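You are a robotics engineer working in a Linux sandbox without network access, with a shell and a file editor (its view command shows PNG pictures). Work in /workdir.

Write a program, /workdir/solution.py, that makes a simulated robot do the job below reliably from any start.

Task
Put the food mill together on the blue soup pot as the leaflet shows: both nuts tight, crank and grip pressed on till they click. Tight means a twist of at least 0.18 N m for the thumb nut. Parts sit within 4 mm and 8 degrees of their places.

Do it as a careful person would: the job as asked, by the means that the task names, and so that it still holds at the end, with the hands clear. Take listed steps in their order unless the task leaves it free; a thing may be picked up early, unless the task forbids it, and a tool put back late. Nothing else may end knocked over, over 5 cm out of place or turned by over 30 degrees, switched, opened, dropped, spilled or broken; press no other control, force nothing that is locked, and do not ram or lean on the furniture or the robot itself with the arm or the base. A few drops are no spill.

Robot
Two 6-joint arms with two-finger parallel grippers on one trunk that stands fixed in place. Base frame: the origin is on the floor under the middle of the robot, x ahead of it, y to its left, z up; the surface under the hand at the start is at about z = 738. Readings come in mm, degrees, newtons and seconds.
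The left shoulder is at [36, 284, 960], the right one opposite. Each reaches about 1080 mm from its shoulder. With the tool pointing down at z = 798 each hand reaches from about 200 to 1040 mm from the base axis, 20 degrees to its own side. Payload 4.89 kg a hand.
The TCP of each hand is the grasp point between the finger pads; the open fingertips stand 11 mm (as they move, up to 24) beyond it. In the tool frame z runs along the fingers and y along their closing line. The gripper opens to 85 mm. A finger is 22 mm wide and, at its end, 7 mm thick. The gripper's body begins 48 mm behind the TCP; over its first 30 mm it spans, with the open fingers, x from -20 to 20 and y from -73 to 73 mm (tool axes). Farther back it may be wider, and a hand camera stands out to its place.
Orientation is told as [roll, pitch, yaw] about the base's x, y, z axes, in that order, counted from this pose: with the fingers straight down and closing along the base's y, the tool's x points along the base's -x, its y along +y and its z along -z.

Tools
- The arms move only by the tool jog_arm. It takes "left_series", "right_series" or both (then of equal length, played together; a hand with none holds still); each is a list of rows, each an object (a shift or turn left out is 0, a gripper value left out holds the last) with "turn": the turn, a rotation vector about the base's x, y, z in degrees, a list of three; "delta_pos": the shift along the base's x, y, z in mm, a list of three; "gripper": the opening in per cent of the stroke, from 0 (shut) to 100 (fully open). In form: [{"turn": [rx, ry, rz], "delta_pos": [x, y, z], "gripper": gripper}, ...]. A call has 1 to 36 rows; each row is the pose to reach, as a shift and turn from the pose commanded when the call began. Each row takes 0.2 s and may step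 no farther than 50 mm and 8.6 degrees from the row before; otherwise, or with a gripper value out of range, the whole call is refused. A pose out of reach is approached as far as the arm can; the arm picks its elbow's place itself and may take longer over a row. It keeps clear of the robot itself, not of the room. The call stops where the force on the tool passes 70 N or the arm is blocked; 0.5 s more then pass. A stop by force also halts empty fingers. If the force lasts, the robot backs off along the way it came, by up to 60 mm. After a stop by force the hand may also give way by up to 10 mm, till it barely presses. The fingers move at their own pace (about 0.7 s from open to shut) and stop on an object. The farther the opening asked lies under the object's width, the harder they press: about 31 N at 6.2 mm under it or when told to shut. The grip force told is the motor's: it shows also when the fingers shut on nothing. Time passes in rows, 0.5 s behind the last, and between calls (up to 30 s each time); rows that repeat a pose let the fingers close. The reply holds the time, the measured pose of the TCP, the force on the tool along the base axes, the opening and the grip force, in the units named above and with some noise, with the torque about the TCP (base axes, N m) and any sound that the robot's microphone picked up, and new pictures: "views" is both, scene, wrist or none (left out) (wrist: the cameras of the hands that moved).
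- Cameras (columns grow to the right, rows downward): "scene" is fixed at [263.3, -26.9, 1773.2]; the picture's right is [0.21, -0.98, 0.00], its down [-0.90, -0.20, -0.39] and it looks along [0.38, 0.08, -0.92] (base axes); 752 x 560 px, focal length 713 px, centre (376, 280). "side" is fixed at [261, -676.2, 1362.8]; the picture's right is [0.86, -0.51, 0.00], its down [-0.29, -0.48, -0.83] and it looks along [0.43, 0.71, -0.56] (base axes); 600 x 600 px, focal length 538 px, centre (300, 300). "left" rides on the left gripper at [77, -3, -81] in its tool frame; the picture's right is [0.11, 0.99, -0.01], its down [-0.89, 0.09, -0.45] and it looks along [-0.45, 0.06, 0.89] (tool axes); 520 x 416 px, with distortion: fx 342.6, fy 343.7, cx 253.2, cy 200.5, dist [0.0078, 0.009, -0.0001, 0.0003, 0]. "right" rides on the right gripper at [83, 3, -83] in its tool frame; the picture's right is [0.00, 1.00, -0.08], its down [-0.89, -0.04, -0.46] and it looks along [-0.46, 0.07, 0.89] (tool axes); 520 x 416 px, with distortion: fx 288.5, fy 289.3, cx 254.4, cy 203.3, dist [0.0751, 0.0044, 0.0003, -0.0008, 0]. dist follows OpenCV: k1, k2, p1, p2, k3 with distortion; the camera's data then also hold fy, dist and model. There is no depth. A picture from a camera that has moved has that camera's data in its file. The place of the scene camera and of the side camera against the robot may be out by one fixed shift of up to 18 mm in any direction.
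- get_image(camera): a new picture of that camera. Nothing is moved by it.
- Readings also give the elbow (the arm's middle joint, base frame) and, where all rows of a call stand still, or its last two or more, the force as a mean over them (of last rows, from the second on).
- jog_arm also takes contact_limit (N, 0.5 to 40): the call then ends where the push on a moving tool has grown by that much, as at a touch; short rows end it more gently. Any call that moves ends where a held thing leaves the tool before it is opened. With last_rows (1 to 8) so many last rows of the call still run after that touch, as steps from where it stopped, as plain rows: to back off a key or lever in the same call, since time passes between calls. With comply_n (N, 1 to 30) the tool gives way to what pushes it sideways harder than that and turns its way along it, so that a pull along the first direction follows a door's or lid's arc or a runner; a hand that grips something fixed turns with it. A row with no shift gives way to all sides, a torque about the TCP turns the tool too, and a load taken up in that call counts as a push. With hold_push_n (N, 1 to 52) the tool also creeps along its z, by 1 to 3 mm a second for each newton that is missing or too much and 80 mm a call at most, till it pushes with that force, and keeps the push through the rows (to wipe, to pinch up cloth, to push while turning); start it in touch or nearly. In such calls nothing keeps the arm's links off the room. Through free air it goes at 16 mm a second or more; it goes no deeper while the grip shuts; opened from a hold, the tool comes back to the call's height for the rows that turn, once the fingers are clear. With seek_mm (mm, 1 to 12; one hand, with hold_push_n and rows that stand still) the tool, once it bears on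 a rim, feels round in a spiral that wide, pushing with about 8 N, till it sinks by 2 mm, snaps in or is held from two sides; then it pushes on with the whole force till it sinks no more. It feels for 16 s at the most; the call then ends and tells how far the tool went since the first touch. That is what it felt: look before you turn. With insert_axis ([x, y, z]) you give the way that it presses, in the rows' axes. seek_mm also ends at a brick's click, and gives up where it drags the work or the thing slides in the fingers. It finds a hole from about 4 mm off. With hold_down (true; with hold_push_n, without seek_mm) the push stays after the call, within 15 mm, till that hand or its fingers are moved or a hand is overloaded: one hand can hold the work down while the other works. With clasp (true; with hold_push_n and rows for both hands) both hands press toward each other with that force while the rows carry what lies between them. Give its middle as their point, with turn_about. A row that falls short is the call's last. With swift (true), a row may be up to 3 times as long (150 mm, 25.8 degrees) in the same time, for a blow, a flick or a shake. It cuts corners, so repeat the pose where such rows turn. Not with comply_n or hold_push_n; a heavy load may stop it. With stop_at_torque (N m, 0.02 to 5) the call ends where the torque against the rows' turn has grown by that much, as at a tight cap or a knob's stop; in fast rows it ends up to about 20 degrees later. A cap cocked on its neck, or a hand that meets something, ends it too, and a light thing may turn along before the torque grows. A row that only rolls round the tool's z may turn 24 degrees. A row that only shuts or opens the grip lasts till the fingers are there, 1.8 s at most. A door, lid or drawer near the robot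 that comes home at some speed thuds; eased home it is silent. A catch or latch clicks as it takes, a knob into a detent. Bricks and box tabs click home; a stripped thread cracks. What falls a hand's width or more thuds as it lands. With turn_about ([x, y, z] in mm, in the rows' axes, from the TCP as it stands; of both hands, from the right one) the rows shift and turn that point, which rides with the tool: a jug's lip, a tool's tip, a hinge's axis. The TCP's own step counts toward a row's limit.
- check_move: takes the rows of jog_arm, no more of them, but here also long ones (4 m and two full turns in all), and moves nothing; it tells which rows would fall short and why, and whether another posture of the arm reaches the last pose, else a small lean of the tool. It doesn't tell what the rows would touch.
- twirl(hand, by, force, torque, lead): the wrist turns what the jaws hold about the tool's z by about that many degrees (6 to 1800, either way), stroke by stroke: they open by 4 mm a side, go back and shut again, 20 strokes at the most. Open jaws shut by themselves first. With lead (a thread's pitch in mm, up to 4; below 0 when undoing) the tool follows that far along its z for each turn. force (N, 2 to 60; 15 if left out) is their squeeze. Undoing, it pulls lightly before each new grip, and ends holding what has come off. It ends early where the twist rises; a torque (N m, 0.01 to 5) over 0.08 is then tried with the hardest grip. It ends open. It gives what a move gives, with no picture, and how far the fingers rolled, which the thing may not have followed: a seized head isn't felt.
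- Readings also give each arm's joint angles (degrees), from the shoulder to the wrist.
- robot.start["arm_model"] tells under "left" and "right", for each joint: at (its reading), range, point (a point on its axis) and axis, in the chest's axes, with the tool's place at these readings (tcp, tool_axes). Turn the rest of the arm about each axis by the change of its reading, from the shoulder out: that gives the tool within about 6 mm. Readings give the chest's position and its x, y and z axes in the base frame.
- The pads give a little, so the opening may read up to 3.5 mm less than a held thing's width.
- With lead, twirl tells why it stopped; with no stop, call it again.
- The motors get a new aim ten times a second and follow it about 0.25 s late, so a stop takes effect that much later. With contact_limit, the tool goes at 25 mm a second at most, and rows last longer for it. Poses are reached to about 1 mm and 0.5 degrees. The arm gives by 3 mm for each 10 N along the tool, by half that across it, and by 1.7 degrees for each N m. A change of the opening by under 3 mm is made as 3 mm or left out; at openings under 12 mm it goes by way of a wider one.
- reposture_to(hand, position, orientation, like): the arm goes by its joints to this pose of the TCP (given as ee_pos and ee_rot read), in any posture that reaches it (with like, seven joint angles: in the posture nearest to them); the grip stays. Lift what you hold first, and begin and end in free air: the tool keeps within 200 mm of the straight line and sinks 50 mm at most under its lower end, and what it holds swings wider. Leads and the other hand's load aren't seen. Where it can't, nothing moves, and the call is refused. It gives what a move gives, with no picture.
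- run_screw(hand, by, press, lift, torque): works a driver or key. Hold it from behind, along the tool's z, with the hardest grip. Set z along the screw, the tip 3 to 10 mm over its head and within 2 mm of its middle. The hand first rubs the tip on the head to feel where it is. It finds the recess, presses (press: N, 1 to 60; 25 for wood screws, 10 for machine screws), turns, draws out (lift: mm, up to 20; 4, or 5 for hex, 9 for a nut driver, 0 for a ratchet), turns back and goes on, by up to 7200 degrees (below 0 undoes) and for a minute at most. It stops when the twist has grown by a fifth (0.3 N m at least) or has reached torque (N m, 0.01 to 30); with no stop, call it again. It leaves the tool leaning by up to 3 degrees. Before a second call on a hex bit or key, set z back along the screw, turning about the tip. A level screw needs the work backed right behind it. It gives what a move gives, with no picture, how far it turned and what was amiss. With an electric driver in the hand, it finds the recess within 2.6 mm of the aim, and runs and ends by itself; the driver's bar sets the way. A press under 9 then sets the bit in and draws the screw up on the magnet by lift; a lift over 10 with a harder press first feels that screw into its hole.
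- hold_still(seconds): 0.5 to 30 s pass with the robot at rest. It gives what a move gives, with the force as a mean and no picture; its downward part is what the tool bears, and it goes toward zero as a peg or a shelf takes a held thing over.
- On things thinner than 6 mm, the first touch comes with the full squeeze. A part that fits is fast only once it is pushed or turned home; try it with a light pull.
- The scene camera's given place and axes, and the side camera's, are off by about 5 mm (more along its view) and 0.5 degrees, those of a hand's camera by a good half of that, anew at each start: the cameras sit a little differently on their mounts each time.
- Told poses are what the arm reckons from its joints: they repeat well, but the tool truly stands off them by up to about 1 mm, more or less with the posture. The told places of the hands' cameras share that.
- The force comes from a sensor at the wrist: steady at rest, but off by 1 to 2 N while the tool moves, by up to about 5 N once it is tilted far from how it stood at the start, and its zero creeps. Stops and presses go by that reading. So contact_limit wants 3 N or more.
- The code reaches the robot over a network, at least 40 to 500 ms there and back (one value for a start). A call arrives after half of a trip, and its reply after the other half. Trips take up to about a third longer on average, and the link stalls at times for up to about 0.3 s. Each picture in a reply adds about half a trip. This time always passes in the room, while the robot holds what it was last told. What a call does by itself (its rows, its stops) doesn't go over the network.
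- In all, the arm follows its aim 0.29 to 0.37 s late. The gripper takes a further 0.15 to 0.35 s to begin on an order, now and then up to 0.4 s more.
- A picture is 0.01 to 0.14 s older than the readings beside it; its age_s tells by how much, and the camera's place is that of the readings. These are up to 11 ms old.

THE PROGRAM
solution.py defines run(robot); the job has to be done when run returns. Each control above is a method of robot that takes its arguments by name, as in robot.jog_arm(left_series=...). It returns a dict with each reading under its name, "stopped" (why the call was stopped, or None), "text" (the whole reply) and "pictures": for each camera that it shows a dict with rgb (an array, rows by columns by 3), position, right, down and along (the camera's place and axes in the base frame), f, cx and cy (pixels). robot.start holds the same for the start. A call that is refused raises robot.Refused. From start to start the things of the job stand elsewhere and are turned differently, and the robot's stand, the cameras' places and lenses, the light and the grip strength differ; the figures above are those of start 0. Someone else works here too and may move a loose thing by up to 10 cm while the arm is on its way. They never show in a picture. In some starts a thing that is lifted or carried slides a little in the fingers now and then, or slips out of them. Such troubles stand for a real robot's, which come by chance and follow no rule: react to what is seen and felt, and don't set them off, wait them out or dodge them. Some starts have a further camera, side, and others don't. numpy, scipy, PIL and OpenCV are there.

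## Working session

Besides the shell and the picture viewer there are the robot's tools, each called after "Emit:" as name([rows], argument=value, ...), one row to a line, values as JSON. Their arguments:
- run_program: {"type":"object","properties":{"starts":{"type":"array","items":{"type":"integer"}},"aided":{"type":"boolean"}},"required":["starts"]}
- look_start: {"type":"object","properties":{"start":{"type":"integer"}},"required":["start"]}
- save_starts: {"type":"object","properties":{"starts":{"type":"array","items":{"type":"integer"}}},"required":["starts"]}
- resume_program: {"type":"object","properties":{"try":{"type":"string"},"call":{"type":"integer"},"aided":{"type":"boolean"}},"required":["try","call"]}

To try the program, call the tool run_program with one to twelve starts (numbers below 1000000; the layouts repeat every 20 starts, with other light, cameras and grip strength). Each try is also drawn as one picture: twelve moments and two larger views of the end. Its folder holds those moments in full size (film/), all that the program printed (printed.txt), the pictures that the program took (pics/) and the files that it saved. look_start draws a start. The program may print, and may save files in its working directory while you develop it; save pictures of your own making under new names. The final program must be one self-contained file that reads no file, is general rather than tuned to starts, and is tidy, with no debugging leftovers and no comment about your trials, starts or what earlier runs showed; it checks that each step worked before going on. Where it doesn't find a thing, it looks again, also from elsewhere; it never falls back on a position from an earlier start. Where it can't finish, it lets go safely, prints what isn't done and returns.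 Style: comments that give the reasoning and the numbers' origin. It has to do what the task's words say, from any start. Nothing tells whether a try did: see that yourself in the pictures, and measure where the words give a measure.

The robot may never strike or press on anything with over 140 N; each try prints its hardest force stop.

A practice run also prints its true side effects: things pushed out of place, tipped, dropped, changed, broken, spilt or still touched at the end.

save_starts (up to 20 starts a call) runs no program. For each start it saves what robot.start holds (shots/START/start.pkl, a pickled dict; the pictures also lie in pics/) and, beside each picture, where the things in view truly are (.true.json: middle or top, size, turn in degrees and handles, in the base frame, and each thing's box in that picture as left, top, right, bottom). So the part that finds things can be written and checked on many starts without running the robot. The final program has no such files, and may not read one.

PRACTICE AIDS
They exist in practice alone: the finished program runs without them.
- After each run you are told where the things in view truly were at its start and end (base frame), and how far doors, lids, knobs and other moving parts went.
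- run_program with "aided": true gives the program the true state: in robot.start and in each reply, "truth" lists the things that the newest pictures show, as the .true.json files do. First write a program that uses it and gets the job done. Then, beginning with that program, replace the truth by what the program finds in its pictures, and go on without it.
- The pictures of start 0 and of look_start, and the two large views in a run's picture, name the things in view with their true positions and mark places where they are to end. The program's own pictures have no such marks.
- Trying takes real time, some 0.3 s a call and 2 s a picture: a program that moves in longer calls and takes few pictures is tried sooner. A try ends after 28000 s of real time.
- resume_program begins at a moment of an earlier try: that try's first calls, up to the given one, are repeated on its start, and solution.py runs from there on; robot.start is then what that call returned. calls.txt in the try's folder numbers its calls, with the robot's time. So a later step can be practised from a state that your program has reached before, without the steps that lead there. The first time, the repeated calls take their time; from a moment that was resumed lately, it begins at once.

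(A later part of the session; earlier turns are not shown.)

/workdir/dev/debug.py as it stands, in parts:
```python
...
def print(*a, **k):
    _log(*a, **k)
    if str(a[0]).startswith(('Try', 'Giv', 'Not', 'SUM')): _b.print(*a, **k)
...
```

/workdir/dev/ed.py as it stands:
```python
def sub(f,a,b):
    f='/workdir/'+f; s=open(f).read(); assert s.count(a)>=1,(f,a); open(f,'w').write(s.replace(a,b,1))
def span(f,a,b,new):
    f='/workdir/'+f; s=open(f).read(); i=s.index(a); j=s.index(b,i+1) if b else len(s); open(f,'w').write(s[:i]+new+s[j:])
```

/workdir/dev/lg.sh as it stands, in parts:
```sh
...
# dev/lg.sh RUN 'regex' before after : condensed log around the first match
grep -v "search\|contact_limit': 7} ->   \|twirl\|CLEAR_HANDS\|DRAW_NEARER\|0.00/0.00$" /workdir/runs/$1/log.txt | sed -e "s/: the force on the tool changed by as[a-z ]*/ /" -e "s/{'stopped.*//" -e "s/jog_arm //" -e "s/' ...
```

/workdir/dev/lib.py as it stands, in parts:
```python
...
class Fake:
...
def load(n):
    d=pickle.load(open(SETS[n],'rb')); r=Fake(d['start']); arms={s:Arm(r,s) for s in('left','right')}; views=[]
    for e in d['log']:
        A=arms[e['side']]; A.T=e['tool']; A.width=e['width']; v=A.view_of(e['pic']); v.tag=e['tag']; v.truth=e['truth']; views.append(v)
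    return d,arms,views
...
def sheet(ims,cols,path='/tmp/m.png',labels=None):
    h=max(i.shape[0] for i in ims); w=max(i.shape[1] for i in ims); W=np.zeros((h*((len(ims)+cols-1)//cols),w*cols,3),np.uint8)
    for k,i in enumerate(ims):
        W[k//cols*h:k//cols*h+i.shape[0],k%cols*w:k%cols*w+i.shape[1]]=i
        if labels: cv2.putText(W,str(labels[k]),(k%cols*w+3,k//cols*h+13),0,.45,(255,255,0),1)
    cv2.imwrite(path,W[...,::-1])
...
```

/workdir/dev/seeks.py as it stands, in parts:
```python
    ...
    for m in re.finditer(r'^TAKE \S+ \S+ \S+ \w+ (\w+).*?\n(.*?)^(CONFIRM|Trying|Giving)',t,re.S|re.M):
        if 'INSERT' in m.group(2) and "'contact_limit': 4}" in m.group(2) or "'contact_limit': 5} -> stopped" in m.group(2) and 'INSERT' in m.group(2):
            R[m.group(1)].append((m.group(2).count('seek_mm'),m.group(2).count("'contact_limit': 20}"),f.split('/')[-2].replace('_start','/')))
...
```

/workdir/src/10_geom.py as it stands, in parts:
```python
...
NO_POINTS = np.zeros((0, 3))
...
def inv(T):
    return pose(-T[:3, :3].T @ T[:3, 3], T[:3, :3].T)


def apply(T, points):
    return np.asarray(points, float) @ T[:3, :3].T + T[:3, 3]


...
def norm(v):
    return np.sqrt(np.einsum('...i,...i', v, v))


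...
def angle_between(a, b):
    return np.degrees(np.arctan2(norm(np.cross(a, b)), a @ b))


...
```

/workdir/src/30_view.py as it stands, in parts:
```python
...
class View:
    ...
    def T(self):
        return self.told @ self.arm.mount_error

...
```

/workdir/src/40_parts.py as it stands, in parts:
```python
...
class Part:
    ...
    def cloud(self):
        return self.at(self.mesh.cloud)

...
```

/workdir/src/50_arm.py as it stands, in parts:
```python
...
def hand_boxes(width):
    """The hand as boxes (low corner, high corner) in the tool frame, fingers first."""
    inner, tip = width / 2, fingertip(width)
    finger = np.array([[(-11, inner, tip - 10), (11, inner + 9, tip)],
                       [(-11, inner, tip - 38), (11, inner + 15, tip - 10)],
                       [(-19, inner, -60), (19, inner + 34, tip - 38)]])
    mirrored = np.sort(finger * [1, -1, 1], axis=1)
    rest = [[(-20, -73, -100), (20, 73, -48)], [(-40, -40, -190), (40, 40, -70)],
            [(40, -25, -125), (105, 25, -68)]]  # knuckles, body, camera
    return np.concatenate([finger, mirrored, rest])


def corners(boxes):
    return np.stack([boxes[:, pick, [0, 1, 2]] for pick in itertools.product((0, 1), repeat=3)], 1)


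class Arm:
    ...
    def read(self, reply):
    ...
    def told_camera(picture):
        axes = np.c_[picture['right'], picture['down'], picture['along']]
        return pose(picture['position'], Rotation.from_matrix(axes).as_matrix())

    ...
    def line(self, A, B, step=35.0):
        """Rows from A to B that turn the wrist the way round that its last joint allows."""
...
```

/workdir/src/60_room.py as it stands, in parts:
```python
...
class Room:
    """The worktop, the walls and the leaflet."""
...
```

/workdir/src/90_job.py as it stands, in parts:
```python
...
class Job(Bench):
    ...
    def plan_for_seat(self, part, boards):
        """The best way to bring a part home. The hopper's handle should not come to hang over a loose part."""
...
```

```bash
cd /workdir && sed -n '/RELAY #412/,/The nut is on/p' runs/030_start191/log.txt | grep -v "search\|twirl" | sed -e "s/: the force on the tool changed by as[a-z ]*/ /" -e "s/{'stopped.*//" -e "s/jog_arm //" -e "s/'contact_limit': //" -e "s/  */ /g" | cut -c1-150 | head -44; echo =====; sed -n '/LOCATE #167/,/The spring is on/p' runs/030_start197/log.txt | grep -v "search\|twirl" | sed -e "s/: the force on the tool changed by as[a-z ]*/ /" -e "s/{'stopped.*//" -e "s/jog_arm //" -e "s/'contact_limit': //" -e "s/  */ /g" | cut -c1-150 | head -8; cat dev/debug.py | head -70
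```

```text
RELAY #412 t=0 cpu=84 nut[557.7 -19.8 751.4] y121.1 t90.0
 plan right cost 62 lean 50
TAKE #412 t=0 cpu=86 right nut[557.7 -19.8 751.4] y121.1 t90.0
 #414 {7} -> stopped in row 24 (right hand) [605.9, -4.6, 807.9] F [-2.8, -0.4, 2.6] w 39.6 
Trying again: the right hand met something on its way down.
CLEAR_HANDS #414 t=1072 cpu=86
 #416 {10} -> pos [618.9, -1.8, 822.5] F [-1.3, 0.9, 2.1] w 47.5 
LOOK_AT_MILL #418 t=1080 cpu=86
 refit #421 hopper [778.3 76.3] 163.4 d [1.4 1.3] 0.7 0.81/0.71
PLACE #421 t=0 cpu=86 nut
DRAW_NEARER #421 t=0 cpu=86
LOCATE #421 t=0 cpu=86 nut[557.7 -19.8 751.4] y121.1 t90.0
 refit #424 hopper [778.1 75.4] 163.4 d [-0.3 -0.9] 0.0 0.78/0.10
 #426 {7} -> pos [585.0, -28.4, 806.9] F [0.2, -0.2, 0.9] w 85.3 
 #429 {7} -> pos [584.4, -35.0, 805.1] F [-0.3, -0.1, -1.2] w 85.3 
 #432 {7} -> pos [573.7, -14.5, 811.2] F [0.2, 0.8, 2.6] w 85.3 
 inspect nut[557.6 -19.8 751.1] y-59.0 t90.0 0.81
 plan None
RELAY #433 t=0 cpu=89 nut[557.6 -19.8 751.1] y-59.0 t90.0
 plan right cost 62 lean 50
TAKE #433 t=0 cpu=91 right nut[557.6 -19.8 751.1] y-59.0 t90.0
 #435 {7} -> pos [606.5, -4.2, 805.2] F [-1.7, -0.1, 6.2] w 39.6 
 follow #436 nut True d [-0.1 0.1 0. ] [-0. -0. 0.] 0.83/1.00
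 #437 {5} -> stopped in row 4 (right hand) [603.7, -4.8, 801.5] F [-1.5, 0.0, 3.2] w 39.6 
Trying again: the fingers met something on their way to the nut.
CLEAR_HANDS #437 t=1136 cpu=91
 #439 {10} -> pos [617.1, -2.2, 816.5] F [-2.4, -0.5, 2.9] w 47.5 
LOOK_AT_MILL #441 t=1143 cpu=91
 refit #444 hopper [779.8 76.8] 164.1 d [1.5 0.5] 0.7 0.80/0.72
PLACE #444 t=0 cpu=92 nut
DRAW_NEARER #444 t=0 cpu=92
LOCATE #444 t=0 cpu=92 nut[557.5 -19.7 751.1] y-59.0 t90.0
 refit #447 hopper [784.3 72.8] -177.0 d [ 4.5 -4. ] 18.9 0.81/0.09
 #449 {7} -> pos [585.1, -28.8, 806.9] F [0.0, -0.1, 0.7] w 85.3 
 #452 {7} -> pos [591.7, 2.7, 800.5] F [-0.2, -0.1, 1.6] w 85.3 
 #455 {7} -> pos [584.9, -34.5, 804.3] F [-0.4, -0.6, -0.5] w 85.3 
 inspect nut[557.5 -19.7 751. ] y-59.0 t90.0 0.78
 plan None
RELAY #456 t=0 cpu=95 nut[557.5 -19.7 751. ] y-59.0 t90.0
 plan left cost 64 lean 50
TAKE #456 t=0 cpu=96 left nut[557.5 -19.7 751. ] y-59.0 t90.0
 #459 {7} -> pos [606.6, -4.5, 804.4] F [-0.5, 0.2, 1.2] w 39.2 
 follow #460 nut True d [ 0.9 1.1 -0.1] [ 0. -0. 0.] 0.83/1.00
 #461 {5} -> pos [577.7, -10.5, 771.1] F [0.2, 0.6, 0.1] w 39.2 
=====
LOCATE #167 t=0 cpu=59 spring[601.9 379.5 731.4] y-177.1 t0.0
 refit #169 hopper [744.4 15.3] -85.1 d [0. 0.] 0.0 0.00/0.00
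 follow #169 spring False d [0. 0. 0.] [0. 0. 0.] 0.08/1.00
 #171 {7} -> pos [537.3, 437.4, 800.9] F [0.8, -1.9, 1.9] w 85.2 
 #174 {7} -> pos [549.0, 441.4, 801.7] F [0.6, -1.1, 1.2] w 85.2 
 inspect spring[540.4 457.4 731.1] y-45.1 t0.0 0.82
 plan left cost 18 lean 20
TAKE #175 t=0 cpu=62 left spring[540.4 457.4 731.1] y-45.1 t0.0


# ---------------- development hooks (not part of the final program)
import time as _time, pickle as _pickle, builtins as _b, traceback as _tb
np.set_printoptions(precision=1, suppress=True, linewidth=200)
_LOG = open('log.txt', 'w'); _S = dict(calls=0, t=0, depth=0, truth=[], job=None, views=[], states={})
def _log(*a, end='\n'):
    _LOG.write('%s%s' % (' '.join(map(str, a)), end)); _LOG.flush()
def print(*a, **k):
    _log(*a, **k)
    if str(a[0]).startswith(('Try', 'Giv', 'Not', 'SUM')): _b.print(*a, **k)
class _Robot:
    def __init__(s, r): s.r = r; s.start = r.start; s.Refused = r.Refused
    def __getattr__(s, n):
        def call(**k):
            _S['calls'] += 1
            o = getattr(s.r, n)(**k); _S['t'] = o.get('time_s', 0); _S['truth'] = o.get('truth', [])
            opts = {a: b for a, b in k.items() if not a.endswith('series') and a not in ('camera', 'seconds')}
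            side = k.get('hand') or ('left' if 'left_series' in k else 'right')
            if opts or o['stopped'] or o.get('heard'):
                _log('      #%d %s %s -> %s %s pos %s F %s w %.1f' % (_S['calls'], n, opts, (o['stopped'] or '')[:70], o.get('heard') or '', o[side + '_ee_pos'], o[side + '_ft_force'], o[side + '_width']),
                     {a: b for a, b in o.items() if not a.startswith(('left', 'right', 'chest')) and a not in ('text', 'pictures', 'stopped', 'time_s', 'truth', 'heard', 'note', 'how')} or '')
            return o
        return call
def _d(p): return '%s%s y%.1f t%.1f' % (p.kind, p.T[:3, 3], bearing(p.T[:3, 0]), p.tilt) if p else None
def _wrap(cls, name, before=None, after=None):
    f = getattr(cls, name) if cls else globals()[name]
    def g(*a, **k):
        pre = before(*a, **k) if before else None
        r = f(*a, **k)
        if after: after(r, pre, *a, **k)
        return r
    setattr(cls, name, g) if cls else globals().__setitem__(name, g)
def _state(job):
    return dict(built=[(p.kind, p.T, p.scale) for p in job.built], loose=[(p.kind, p.T, p.scale) for p in job.loose], done=job.done, taken_from=job.taken_from,
                room=(job.room.table, job.room.walls, job.room.points), arms=[dict(mount=a.mount, mount_error=a.mount_error, white=a.white, aim=a.aim, taken_at=a.taken_at, seen_at=a.seen_at, held=a.held and (a.held.kind, a.held.T, a.held.scale)) for a in job.arms])
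def _step(name):
    def b(job, *a, **k):
        _log('%s #%d t=%.0f cpu=%.0f' % (name.upper(), _S['calls'], _S['t'], _time.process_time()), *[_d(x) if isinstance(x, Part) else x.side if isinstance(x, Arm) else x for x in a if isinstance(x, (Part, Arm, str))])
        _S['states'][_S['calls']] = _state(job)
    return b
for _n in 'place square_up look_at_mill draw_nearer calibrate locate relay take insert screw_on press_home confirm clear_hands spot_mill put_down tighten swing_back nudge'.split():
    if hasattr(Job, _n): _wrap(Job, _n, _step(_n))
def _looked(v, pre, arm):
    v.call = _S['calls']; job = _S['job']
    _S['views'].append(dict(call=v.call, side=arm.side, png=cv2.imencode('.png', np.dstack([v.rgb, v.usable]))[1], K=v.K, told=v.told, tool=arm.T, width=arm.width, state=_state(job), truth=_S['truth']))
_wrap(Arm, 'look', None, _looked)
def _held(r, pre, arm):
    T0, v = pre; p = arm.load_at(arm.T)
    _log('    held #%d %s shift %s turn %s sup %.2f/%.2f' % (_S['calls'], p.kind, arm.held.centre - arm.held.posed(T0).centre, rotvec(arm.held.T[:3, :3] @ T0[:3, :3].T), *p.support(v)))
_wrap(Arm, 'remeasure_held', lambda arm: (arm.held.T, arm.view), _held)
def _fol(r, T0, job, part, views, *a, **k):
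    sup = [part.support(v, job.others(part)) for v in views]
    if not r or part in job.built or len(views) == 1 and norm(views[0].eye - part.centre) < 200:
        _log('    follow #%d %s %s d %s %s' % (_S['calls'], part.kind, r, part.T[:3, 3] - T0[:3, 3], rotvec(part.T[:3, :3] @ T0[:3, :3].T)), *['%.2f/%.2f' % s for s in sup])
_wrap(Job, 'follow', lambda job, part, *a, **k: part.T, _fol)
_wrap(Job, 'refit', None, lambda r, pre, job, ring, views, *a: _log('    refit #%d' % _S['calls'], ring.kind, r[0][:2, 3], '%.1f' % heading(r[0]), 'd', (r[0] - ring.T)[:2, 3], '%.1f %.2f/%.2f' % (wrap(heading(r[0]) - heading(ring.T)), *r[1:])))
_wrap(Job, 'inspect', None, lambda r, pre, job, part: _log('    inspect', _d(part), r and '%.2f' % verdict(part, r, job.others(part))))
_wrap(Job, 'confirm', None, lambda r, pre, job, arm, part, *a: _log('    built', r, _d(part)))
_wrap(Job, 'calibrate', None, lambda r, pre, job, arm, pot: _log('    calib', _d(r[0]), 's %.4f' % r[0].scale, arm.mount_error[:3, 3], '%.2f' % min(r[0].support(v)[0] for v in r[1])))
_wrap(None, 'search', None, lambda r, pre, kind, s, views, *a, **k: _log('    search', kind, len(views), '%.2f' % r[0], _d(r[1])))
_wrap(None, 'best_plan', None, lambda r, pre, *a, **k: _log('    plan', r and '%s cost %.0f lean %.0f' % (r.arm.side, r.cost, angle_between(r.grasp.T[:3, 2], -Z))))
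_wrap(Job, 'start_thread', None, lambda r, pre, *a: _log('    thread', r))
_wrap(None, 'pierced', None, lambda r, pre, d, views: _log('    pierced', r, '%.2f' % np.concatenate([[0]] + [v.tints['speckled'][v.cells(q)][v.sees(q)] for q in [d.at(lathe([(20, 2.7)])[0])] for v in views]).mean()))
_wrap(None, 'backing', None, lambda r, pre, p, *a: __import__('sys')._getframe(2).f_code.co_name == 'confirm' and _log('    confirm %.2f/%.2f' % r, _d(p)))
_wrap(Job, '__init__', lambda job, r: _S.__setitem__('job', job))
_run = run
def run(robot):
    try: _run(_Robot(robot))
    except Exception:
```

```bash
cd /workdir && sed -n 70,100p dev/debug.py; cat src/60_room.py | sed -n 1,60p; cat > /tmp/q.py <<'E'
exec(open('/workdir/dev/lib.py').read())
d=pickle.load(open('/workdir/runs/030_start191/views.pkl','rb'))
V=d['views'] if isinstance(d,dict) else d
for call in (436,460):
  v=[v for v in V if v['call']==call][0]
  st=v['state']; T=v['tool']
  print(v['side'],T[:3,3],T[:3,2],T[:3,0],'mount',st['arms'][v['side']=='right']['mount'][:3,3])
  for p in [Part(*p) for p in st['built']+st['loose']]:
    q=apply(inv(T),p.cloud); B=hand_boxes(v['width'])
    D=norm(np.maximum(np.maximum(B[:,None,0]-q,q-B[:,None,1]),0))
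    i,j=np.unravel_index(D.argmin(),D.shape); print(p.kind,'box',i,'%.1f'%D.min(),q[j],p.cloud[j])
E
python3 /tmp/q.py
```

```text
    except Exception:
        _log(_tb.format_exc()); _b.print('CRASH', _tb.format_exc()[-300:])
    finally:
        _pickle.dump(dict(views=_S['views'], states=_S['states'], start={k: v for k, v in robot.start.items()}), open('views.pkl', 'wb'))
        print('SUM done %d calls %d pics %d cpu %.0f' % (_S['job'].done, _S['calls'], len(_S['views']), _time.process_time()))


# --------------------------------------------------------------------------
# The room: what the arms must keep clear of
# --------------------------------------------------------------------------

BOARD = 11.0  # the chopping boards are 10 to 11 thick


def find_wall(views, table):
    """The wall on the left as (point, normal), or None. A dark gap runs between it and the worktop."""
    best, wall = 0.25, None
    for yaw in np.arange(-12, 12.1, 0.5):
        axes = rot(Z * yaw)
        grid = np.mgrid[-350:350:20, 430:800:2, :1].T[0] @ axes.T + [650, 0, table]
        depth, count = 0, 0
        for view in views:
            here, *sides = (view.cells(grid + side * axes[:, 1]) for side in (0, -14, 14))
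            plain = np.prod([view.usable[c] * (view.tints['grey'][c] > 0.1) for c in sides], axis=0)
            beside = np.min([view.rgb[c][..., 1] for c in sides], axis=0)
            depth += (plain * ramp(beside / (view.rgb[here][..., 1] + 1.0), 1.05, 1.4)).sum(1)
            count += plain.sum(1)
        scores = depth / (count + 15)
        if scores.max() > best:
            best, wall = scores.max(), (grid[scores.argmax()].mean(0), -axes[:, 1])
    return wall


def print_in_space(views):
    """Points of print and other fine pattern, each found in two views and placed where their rays cross."""
    sift = cv2.SIFT_create()
    seen = [(v, *sift.detectAndCompute(v.rgb[..., 1].copy(), v.usable)) for v in views]
    seen = sorted((s for s in seen if len(s[1]) > 1), key=lambda s: -len(s[1]))[:10]
    points = []
    for (a, spots_a, looks_a), (b, spots_b, looks_b) in itertools.combinations(seen, 2):
        for m, rival in cv2.BFMatcher().knnMatch(looks_a, looks_b, k=2):
            if m.distance < 0.8 * rival.distance:
                u, v = unit(a.rays(spots_a[m.queryIdx].pt)), unit(b.rays(spots_b[m.trainIdx].pt))
                s, t = np.linalg.lstsq(np.c_[u, -v], b.eye - a.eye, rcond=None)[0]
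                if angle_between(u, v) > 8 and s > 100 and norm(a.eye + s * u - b.eye - t * v) < 2.5:
                    points.append(a.eye + s * u)
    return np.reshape(points, (-1, 3))


def find_leaflet(views, table, beyond):
    """The leaflet that leans behind the pot, as a grid of points by height and width; None if not found."""
    points = print_in_space(views)
    points = points[(points[:, 2] > table + 15) & (points[:, 0] > beyond)]
    if len(points) < 12:
        return None
    best = np.zeros(len(points), bool)
    for a, b, c in np.random.default_rng(0).choice(points, (500, 3)):
        normal = unit(np.cross(b - a, c - a))
        on = abs((points - a) @ normal) < 4
        if abs(normal[0]) > 0.6 and on.sum() > best.sum():
            best = on
    if best.sum() < 12:
        return None
    middle = points[best].mean(0)
    normal = np.linalg.svd(points[best] - middle, full_matrices=False)[2][2]
right [606.5  -4.2 805.2] [-0.64 -0.16 -0.75] [-0.58 -0.54  0.61] mount [ 81.5   5.9 -82.4]
pot box 7 36.4 [-76.4  -34.19 -87.24] [723.98  22.57 815.19]
hopper box 7 13.6 [ -53.58  -27.3  -106.13] [719.43  18.99 845.05]
disc box 7 74.3 [-114.28  -32.29  -82.98] [742.24  43.87 789.31]
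paddle box 7 57.1 [ -97.1    -2.54 -175.76] [776.99  74.02 876.9 ]
spring box 7 73.6 [-113.63  -10.49 -147.94] [772.67  71.91 843.92]
bar box 7 28.4 [ -65.33   52.92 -101.94] [683.35  91.03 855.07]
nut box 7 23.3 [ -57.63   55.19 -115.36] [686.37  90.89 870.41]
grip box 6 390.6 [-314.47  329.55  -78.95] [674.34 450.41 755.66]
crank box 5 71.8 [  14.23 -117.02   17.95] [ 645.36 -111.54  770.76]
nut box 3 35.7 [-0.26 -6.56 55.01] [574.59 -18.26 762.15]
left [606.6  -4.5 804.4] [-0.65 -0.16 -0.74] [-0.57 -0.54  0.62] mount [ 76.89   4.37 -82.9 ]
pot box 7 36.2 [-76.22 -34.37 -90.24] [726.15  22.43 815.19]
hopper box 7 13.2 [ -53.22  -27.34 -108.87] [721.65  18.8  845.05]
disc box 7 74.1 [-114.11  -32.26  -86.21] [744.15  43.96 789.31]
paddle box 7 56.1 [ -96.09   -1.18 -178.39] [778.51  74.55 876.9 ]
spring box 7 72.9 [-112.86   -9.44 -150.81] [774.22  72.39 843.92]
bar box 7 27.6 [ -64.43   52.89 -103.49] [684.65  90.37 855.07]
nut box 7 22.6 [ -56.63   55.31 -116.82] [687.68  90.27 870.41]
grip box 6 390.5 [-314.06  329.94  -80.07] [674.34 450.41 755.66]
crank box 5 70.7 [  14.85 -116.18   16.86] [ 644.9  -111.29  770.76]
nut box 3 35.2 [-0.47 -6.45 54.51] [574.52 -18.21 762.02]
```

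```bash
cd /workdir && cat > /tmp/q.py <<'E'
exec(open('/workdir/dev/lib.py').read())
ims=[]
for n in range(0,40):
    s=pickle.load(open(f'/workdir/shots/{n}/start.pkl','rb'))
    if 'side' not in s['pictures']: continue
    r=Fake(s); P=s['pictures']['side']; C=Arm.told_camera(P)
    for side in ('right',):
        a=Arm(r,side); B=hand_boxes(a.width); z=3
        im=cv2.resize(P['rgb'],None,fx=z,fy=z,interpolation=cv2.INTER_CUBIC)
        def pr(p):
            q=apply(inv(C),p); return (q[...,:2]/q[...,2:]*P['f']+[P['cx'],P['cy']]+.5)*z
        for b in corners(B)[6:]:
            u=np.int32(pr(apply(a.T,b)))
            for i in range(8):
                for k in (1,2,4):
                    if i&k==0: cv2.line(im,tuple(map(int,u[i])),tuple(map(int,u[i|k])),(0,255,0),1)
        c=pr(apply(a.T,-110*Z)); ims.append(cv2.getRectSubPix(im,(700,800),tuple(map(float,c))))
    if len(ims)>=2: break
sheet(ims,2,'/tmp/v.png')
E
python3 /tmp/q.py
```

```text
(no output)
```

View /tmp/v.png

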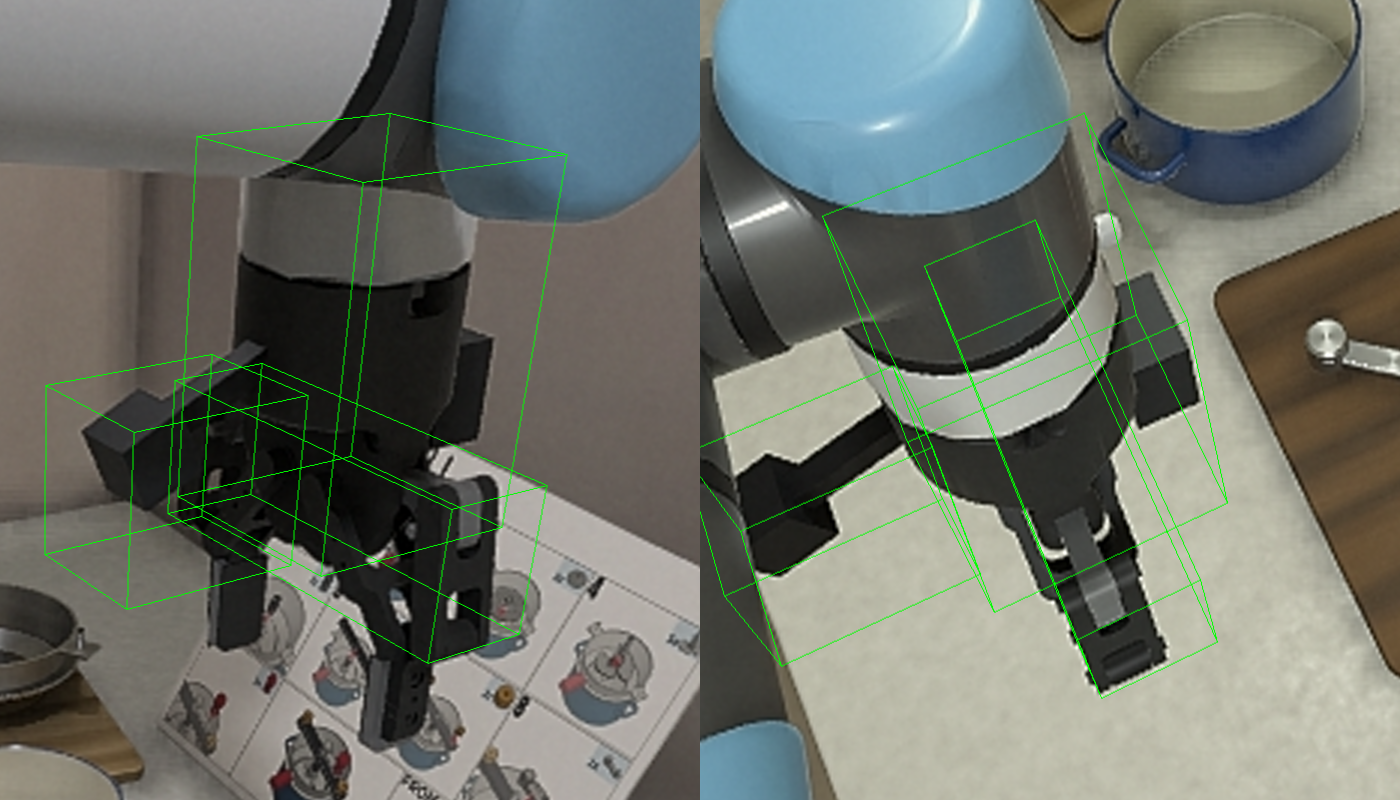

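```bash
cd /workdir && python3 - <<'E'
exec(open('/workdir/dev/ed.py').read())
sub('src/50_arm.py',"""    rest = [[(-20, -73, -100), (20, 73, -48)], [(-40, -40, -190), (40, 40, -70)],
            [(40, -25, -125), (105, 25, -68)]]  # knuckles, body, camera
""","""    rest = [[(-20, -73, -100), (20, 73, -48)], [(-40, -40, -190), (40, 40, -70)],  # knuckles, body
            [(40, -25, -125), (105, 25, -68)], [(-58, -18, -135), (-40, 18, -88)]]  # camera, cable box
""")
E
grep -n "hand_boxes" src/*.py; sed -n 75,123p src/60_room.py
cat > /tmp/q.py <<'E'
exec(open('/workdir/dev/lib.py').read())
ims=[]
for n in range(0,40):
    s=pickle.load(open(f'/workdir/shots/{n}/start.pkl','rb'))
    if 'side' not in s['pictures']: continue
    r=Fake(s); P=s['pictures']['side']; C=Arm.told_camera(P)
    for side in ('right','left'):
        a=Arm(r,side); B=hand_boxes(a.width); d=norm(C[:3,3]-apply(a.T,-110*Z)); z=d/230
        if d>560: continue
        im=cv2.resize(P['rgb'],None,fx=z,fy=z,interpolation=cv2.INTER_CUBIC); im=np.uint8(255*(im/255)**.6)
        def pr(p):
            q=apply(inv(C),p); return (q[...,:2]/q[...,2:]*P['f']+[P['cx'],P['cy']]+.5)*z
        for b in corners(B)[[0,3,9]]:
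            u=np.int32(pr(apply(a.T,b)))
            for i in range(8):
                for k in (1,2,4):
                    if i&k==0: cv2.line(im,tuple(map(int,u[i])),tuple(map(int,u[i|k])),(0,255,0),1)
        c=pr(apply(a.T,-80*Z)); ims.append(cv2.getRectSubPix(im,(400,500),tuple(map(float,c))))
    if len(ims)>=6: break
sheet(ims[:6],3,'/tmp/v.png')
E
python3 /tmp/q.py
```

```text
src/50_arm.py:26:def hand_boxes(width):
src/50_arm.py:126:        return view.without(apply(self.T, corners(hand_boxes(self.width)[:7])))
src/60_room.py:108:        boxes, points = hand_boxes(width), apply(inv(T), points)
src/60_room.py:116:        fingers, body = np.split(apply(T, corners(hand_boxes(width))), [6])
src/80_bench.py:53:        lowest = apply(T, corners(hand_boxes(arm.width)))[..., 2].min()
src/90_job.py:153:                fall = max(1.5 - apply(short.T @ grasp.T, corners(hand_boxes(grasp.width)))[..., 2].min(), 0)
        for part in parts:
            shown[shown] = ~part.hides(view.eye, points[shown])
        votes += shown * (0.4 - view.tints['grey'][view.cells(points)])
    return points[votes > 0]


class Room:
    """The worktop, the walls and the leaflet."""

    ROOMY = 25.0  # more clearance than this is not told apart

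    def __init__(self, table, wall, leaflet):
        self.table = table
        self.walls = [] if wall is None else [wall]
        self.points = NO_POINTS
        if leaflet is not None:
            self.points = leaflet.reshape(-1, 3)
            forward = unit((leaflet[0, 0] - leaflet[-1, 0]) * [1, 1, 0])
            self.walls.append((leaflet[-1, 0], forward))  # the back wall is somewhere behind its top
        self.leaflet = cKDTree(self.points)

    def obstacles(self, parts):
        return np.concatenate([self.points] + [part.cloud for part in parts])

    def from_walls(self, points):
        return min([((points - point) @ normal).min() for point, normal in self.walls], default=np.inf)

    def behind(self, point):
        """Whether a point is beyond a wall or under the leaflet, where its pictures feign parts."""
        return self.from_walls(point[None]) < 0 or level_gap(self.points, point).min(initial=np.inf) < 12

    def from_hand(self, T, width, points):
        """The least distance of the points from the hand; all but the fingers' ends get 5 mm more room."""
        boxes, points = hand_boxes(width), apply(inv(T), points)
        near = (points > boxes.min((0, 1)) - self.ROOMY) & (points < boxes.max((0, 1)) + self.ROOMY)
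        points = points[near.all(1)]
        outside = norm(np.maximum(np.maximum(boxes[:, :1] - points, points - boxes[:, 1:]), 0))
        return (outside - 5 * (boxes[:, 1:, 0] > 11)).min(initial=self.ROOMY)

    def clearance(self, arm, T, width, points):
        """The least distance of hand and wrist from the points and the walls; 0 on the worktop."""
        fingers, body = np.split(apply(T, corners(hand_boxes(width))), [6])
        if fingers[..., 2].min() < self.table + 0.3:
            return 0.0
        joints = arm.posture(T)[2]
        around_joints = min(norm(points[::5] - joints[:, None]).min(initial=np.inf), self.from_walls(joints),
                            joints[:, 2].min() - self.table - BOARD)
        return min(self.from_hand(T, width, points), around_joints - JOINT_RADIUS,
                   self.from_walls(fingers) - 4, self.from_walls(body) - 15, body[..., 2].min() - self.table - BOARD)
```

View /tmp/v.png

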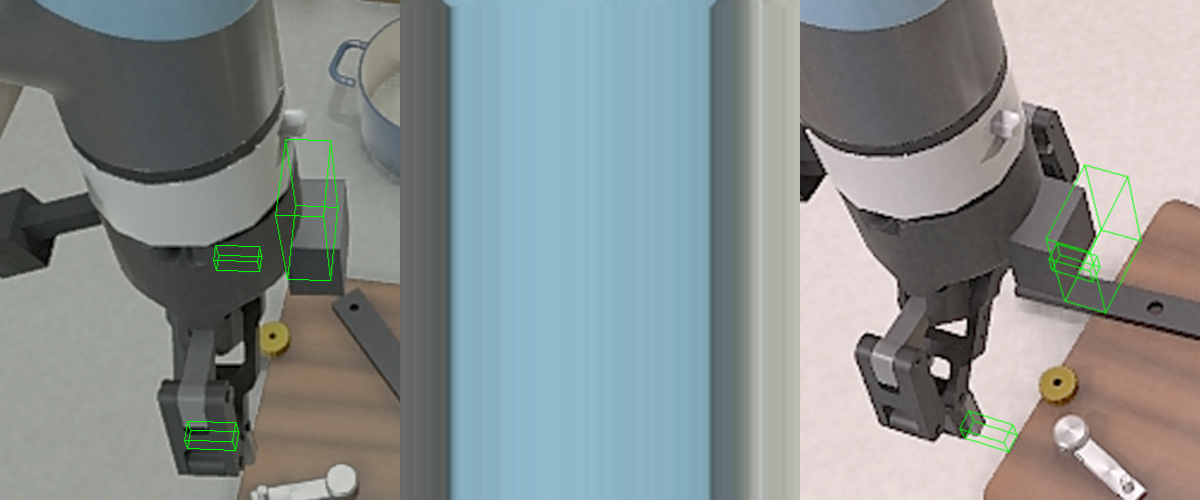

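```bash
cd /workdir && python3 - <<'E'
exec(open('/workdir/dev/ed.py').read())
sub('src/50_arm.py',"[(-58, -18, -135), (-40, 18, -88)]]  # camera, cable box","[(-57, -16, -140), (40, 16, -92)]]  # camera, the block opposite")
E
ls dev; cat dev/t_relay.py
```

```text
arm0.py
base0.py
chaos.py
collect.py
crops.py
debug.py
drops.py
ed.py
fitshape.py
fitshape0.py
gripset.py
held.py
heldset.py
insp.py
lg.sh
lib.py
mesh0.py
mkset.py
resume.py
room.py
score.py
seeks.py
set_015.pkl
set_017.pkl
set_021.pkl
set_022.pkl
set_024.pkl
set_026.pkl
set_028.pkl
set_029.pkl
shapes0.py
t_close.py
t_held.py
t_insp.py
t_plan.py
t_relay.py
t_room.py
t_search.py
t_survey.py
tv.py
"""python3 dev/t_relay.py case... : inspect, then plan seat / relay"""
__name__='x'
exec(open('/workdir/dev/t_insp.py').read())
for c,job,p,V in cases(args):
    if not c['truth'] or (c['name'] not in args and abs(c['truth']['tilt']-norm(RESTS[p.kind][0]))<20): continue
    st=pickle.load(open('/workdir/shots/%d/start.pkl'%(int(c['name'].split('/')[1].split(':')[0])%20),'rb')); job.arms=[Arm(Fake(st),s) for s in('left','right')]; job.overviews=[]; job.front=440
    if not job.inspect(p): print(c['name'],p.kind,'not seen'); continue
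    b=board_points(V,p.centre,job.room.table,job.parts); t=time.time(); pl=job.plan_for_seat(p,b); out=[]
    job.take=lambda arm,part,g: out.append('w%.0f %s lean %d pick %.0f'%(g.width,arm.side,angle_between(g.T[:3,2],-Z),angle_between((part.T@g.T)[:3,2],-Z))); job.put_down=lambda arm,T: out.append('-> t%.0f %s'%(p.posed(T).tilt,T[:2,3]))
    if not pl:
        try: job.relay(p,b)
        except Setback as e: out.append('NONE')
    print(c['name'],p.kind,p.centre,'t%.0f'%p.tilt,pl and 'direct %.0f lean %d'%(pl.cost,angle_between(pl.grasp.T[:3,2],-Z)) or '',*out,'%.0fs'%(time.time()-t))
```

```bash
cd /workdir && cat > dev/t_replan.py <<'E'
"""python3 dev/t_replan.py GLOB: plan_for_seat replayed at every TAKE, compared with the logged plan"""
import sys,re
pat=sys.argv[1]
exec(open('/workdir/dev/lib.py').read()); n=0
for run in sorted(glob.glob('/workdir/runs/'+pat)):
    if not os.path.exists(run+'/views.pkl'): continue
    d=pickle.load(open(run+'/views.pkl','rb')); log=open(run+'/log.txt').read()
    for m in re.finditer(r'(RELAY.*\n)?\s+plan (\w+) cost (\d+) lean (\d+)\nTAKE #(\d+) \S+ \S+ \w+ (\w+)\[\s*(\S+)\s+(\S+)',log):
        if m[1] or (int(m[4])==0 and m[6]!='hopper'): continue
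        st=d['states'][int(m[5])]; job=Job(Fake(d['start'])); job.built=[Part(*p) for p in st['built']]; job.loose=[Part(*p) for p in st['loose']]
        job.room=Room(st['room'][0],None,None); job.room.walls,job.room.points=st['room'][1:]
        p=min((p for p in job.loose if p.kind==m[6]),key=lambda p:norm(p.T[:2,3]-[float(m[7]),float(m[8])]))
        pl=job.plan_for_seat(p,NO_POINTS); n+=1
        if not pl or pl.cost>int(m[3])+1.5: print(run[-12:],m[5],m[6],'was',m[2],m[3],m[4],'now',pl and (pl.arm.side,round(pl.cost),round(angle_between(pl.grasp.T[:3,2],-Z))))
print(n,'plans')
E
(timeout 560 python3 dev/t_relay.py nut crank disc grip spring paddle bar > /tmp/rel.txt 2>&1 &); timeout 500 python3 dev/t_replan.py '0[23][890]_*'; sleep 200; cat /tmp/rel.txt | cut -c1-120
```

```text
Traceback (most recent call last):
  File "/workdir/dev/t_replan.py", line 10, in <module>
    st=d['states'][int(m[5])]; job=Job(Fake(d['start'])); job.built=[Part(*p) for p in st['built']]; job.loose=[Part(*p) for p in st['loose']]
                                   ~~~^^^^^^^^^^^^^^^^^^
  File "/workdir/src/90_job.py", line 32, in __init__
    super().__init__(robot)
    ~~~~~~~~~~~~~~~~^^^^^^^
  File "/workdir/src/80_bench.py", line 19, in __init__
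    self.arms = [Arm(robot, 'left'), Arm(robot, 'right')]
                                     ~~~^^^^^^^^^^^^^^^^
  File "/workdir/src/50_arm.py", line 50, in __init__
    picture = robot.start['pictures'][side]
              ~~~~~~~~~~~~~~~~~~~~~~~^^^^^^
KeyError: 'right'
```

```bash
cd /workdir && for p in '028_*' '029_*' '030_*'; do timeout 180 python3 dev/t_replan.py "$p"; done; sleep 100; cat /tmp/rel.txt | cut -c1-120
```

```text
14 plans
22 plans
22 plans
015/11:227 nut [ 631. -249.  750.] t52 direct 21 lean 0 0s
015/7:199 spring [663. 270. 760.] t90  w18 left lean 59 pick 33 -> t0 [500.   0.] 3s
015/7:217 spring [663. 270. 759.] t90  w18 left lean 59 pick 33 -> t0 [500.   0.] 2s
015/7:223 spring [663. 270. 761.] t90  w18 left lean 49 pick 42 -> t0 [500.   0.] 3s
015/7:283 spring [659. 270. 762.] t90  w18 left lean 50 pick 42 -> t0 [500.   0.] 3s
017/13:237 spring [692. 189. 765.] t90 direct 48 lean 49 2s
017/13:243 spring [692. 188. 761.] t90 direct 63 lean 50 2s
017/13:251 spring [692. 189. 762.] t90 direct 48 lean 49 2s
017/13:410 nut [479.  40. 752.] t180  w26 left lean 119 pick 60 -> t90 [474.  45.] 7s
017/13:498 nut [ 601. -329.  761.] t180  w26 right lean 140 pick 40 -> t80 [483.  47.] 6s
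017/13:586 crank [ 717. -172.  755.] t90  w8 right lean 95 pick 60 -> t50 [446.  45.] 6s
017/13:592 crank [ 717. -173.  755.] t90  w8 right lean 95 pick 60 -> t50 [444.  37.] 6s
017/13:600 crank [ 717. -172.  755.] t90  w8 right lean 95 pick 60 -> t51 [444.  37.] 7s
017/14:293 spring [753. 323. 756.] t90 direct 37 lean 40 2s
017/14:301 spring [754. 322. 756.] t90 direct 37 lean 40 2s
017/14:307 spring [754. 323. 757.] t90 direct 37 lean 40 2s
017/14:407 bar [750. -56. 753.] t0  w36 right lean 0 pick 0 -> t0 [460.  40.] 1s
017/14:468 nut [460. -51. 745.] t180  w25 right lean 119 pick 60 -> t90 [514.  -3.] 8s
017/14:666 crank [762. -14. 754.] t119  w10 left lean 88 pick 48 -> t43 [504.  -9.] 9s
017/14:672 crank [761. -14. 753.] t119  w10 left lean 88 pick 48 -> t43 [504.  -9.] 9s
017/14:684 crank [761. -14. 753.] t118  w10 left lean 87 pick 48 -> t43 [504.  -9.] 9s
017/15:326 spring [362. 413. 750.] t90 direct 39 lean 29 1s
017/15:336 spring [363. 413. 750.] t90  w17 left lean 110 pick 25 -> t110 [510.   7.] 1s
017/15:346 spring [363. 413. 750.] t90  w17 left lean 110 pick 25 -> t110 [509.   5.] 1s
017/16:113 disc [ 750. -124.  745.] t180  w43 right lean 159 pick 20 -> t100 [451. -20.] 8s
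017/16:119 disc [ 750. -124.  744.] t180  w43 right lean 160 pick 20 -> t100 [451. -22.] 8s
017/16:127 disc [ 750. -125.  745.] t176  w43 right lean 158 pick 20 -> t98 [451. -21.] 8s
017/16:233 spring [710. 332. 743.] t90 direct 178 lean 40 2s
017/16:239 spring [710. 331. 754.] t90  w16 left lean 70 pick 25 -> t10 [481.  -2.] 2s
017/16:247 spring [709. 331. 753.] t90 direct 38 lean 39 2s
017/16:993 nut [ 686. -220.  754.] t180  w25 right lean 140 pick 40 -> t80 [484.  -5.] 6s
017/16:1079 nut [ 641. -213.  753.] t180  w25 right lean 140 pick 40 -> t80 [504. -26.] 6s
017/16:1244 grip [604.  16. 754.] t149  w30 left lean 153 pick 48 -> t123 [482.  16.] 7s
017/16:1250 grip [604.  15. 754.] t150  w28 left lean 153 pick 48 -> t123 [475.  15.] 8s
017/16:1258 grip [604.  15. 754.] t149  w29 left lean 152 pick 48 -> t123 [477.  16.] 7s
Traceback (most recent call last):
  File "/workdir/dev/t_relay.py", line 8, in <module>
    b=board_points(V,p.centre,job.room.table,job.parts); t=time.time(); pl=job.plan_for_seat(p,b); out=[]
                                                                           ~~~~~~~~~~~~~~~~~^^^^^
  File "/workdir/src/90_job.py", line 57, in plan_for_seat
    goals = [(cost(T) if part.kind == 'hopper' else 0, T) for T in self.seats(part.kind)]
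                                                                   ~~~~~~~~~~^^^^^^^^^^^
  File "/workdir/src/90_job.py", line 44, in seats
    seat, host = SEATS[kind], self.host(kind)
                              ~~~~~~~~~^^^^^^
  File "/workdir/src/90_job.py", line 40, in host
    return self.fitted(SEATS[kind].host)
           ~~~~~~~~~~~^^^^^^^^^^^^^^^^^^
  File "/workdir/src/90_job.py", line 37, in fitted
    return next(part for part in self.built if part.kind == kind)
StopIteration
```

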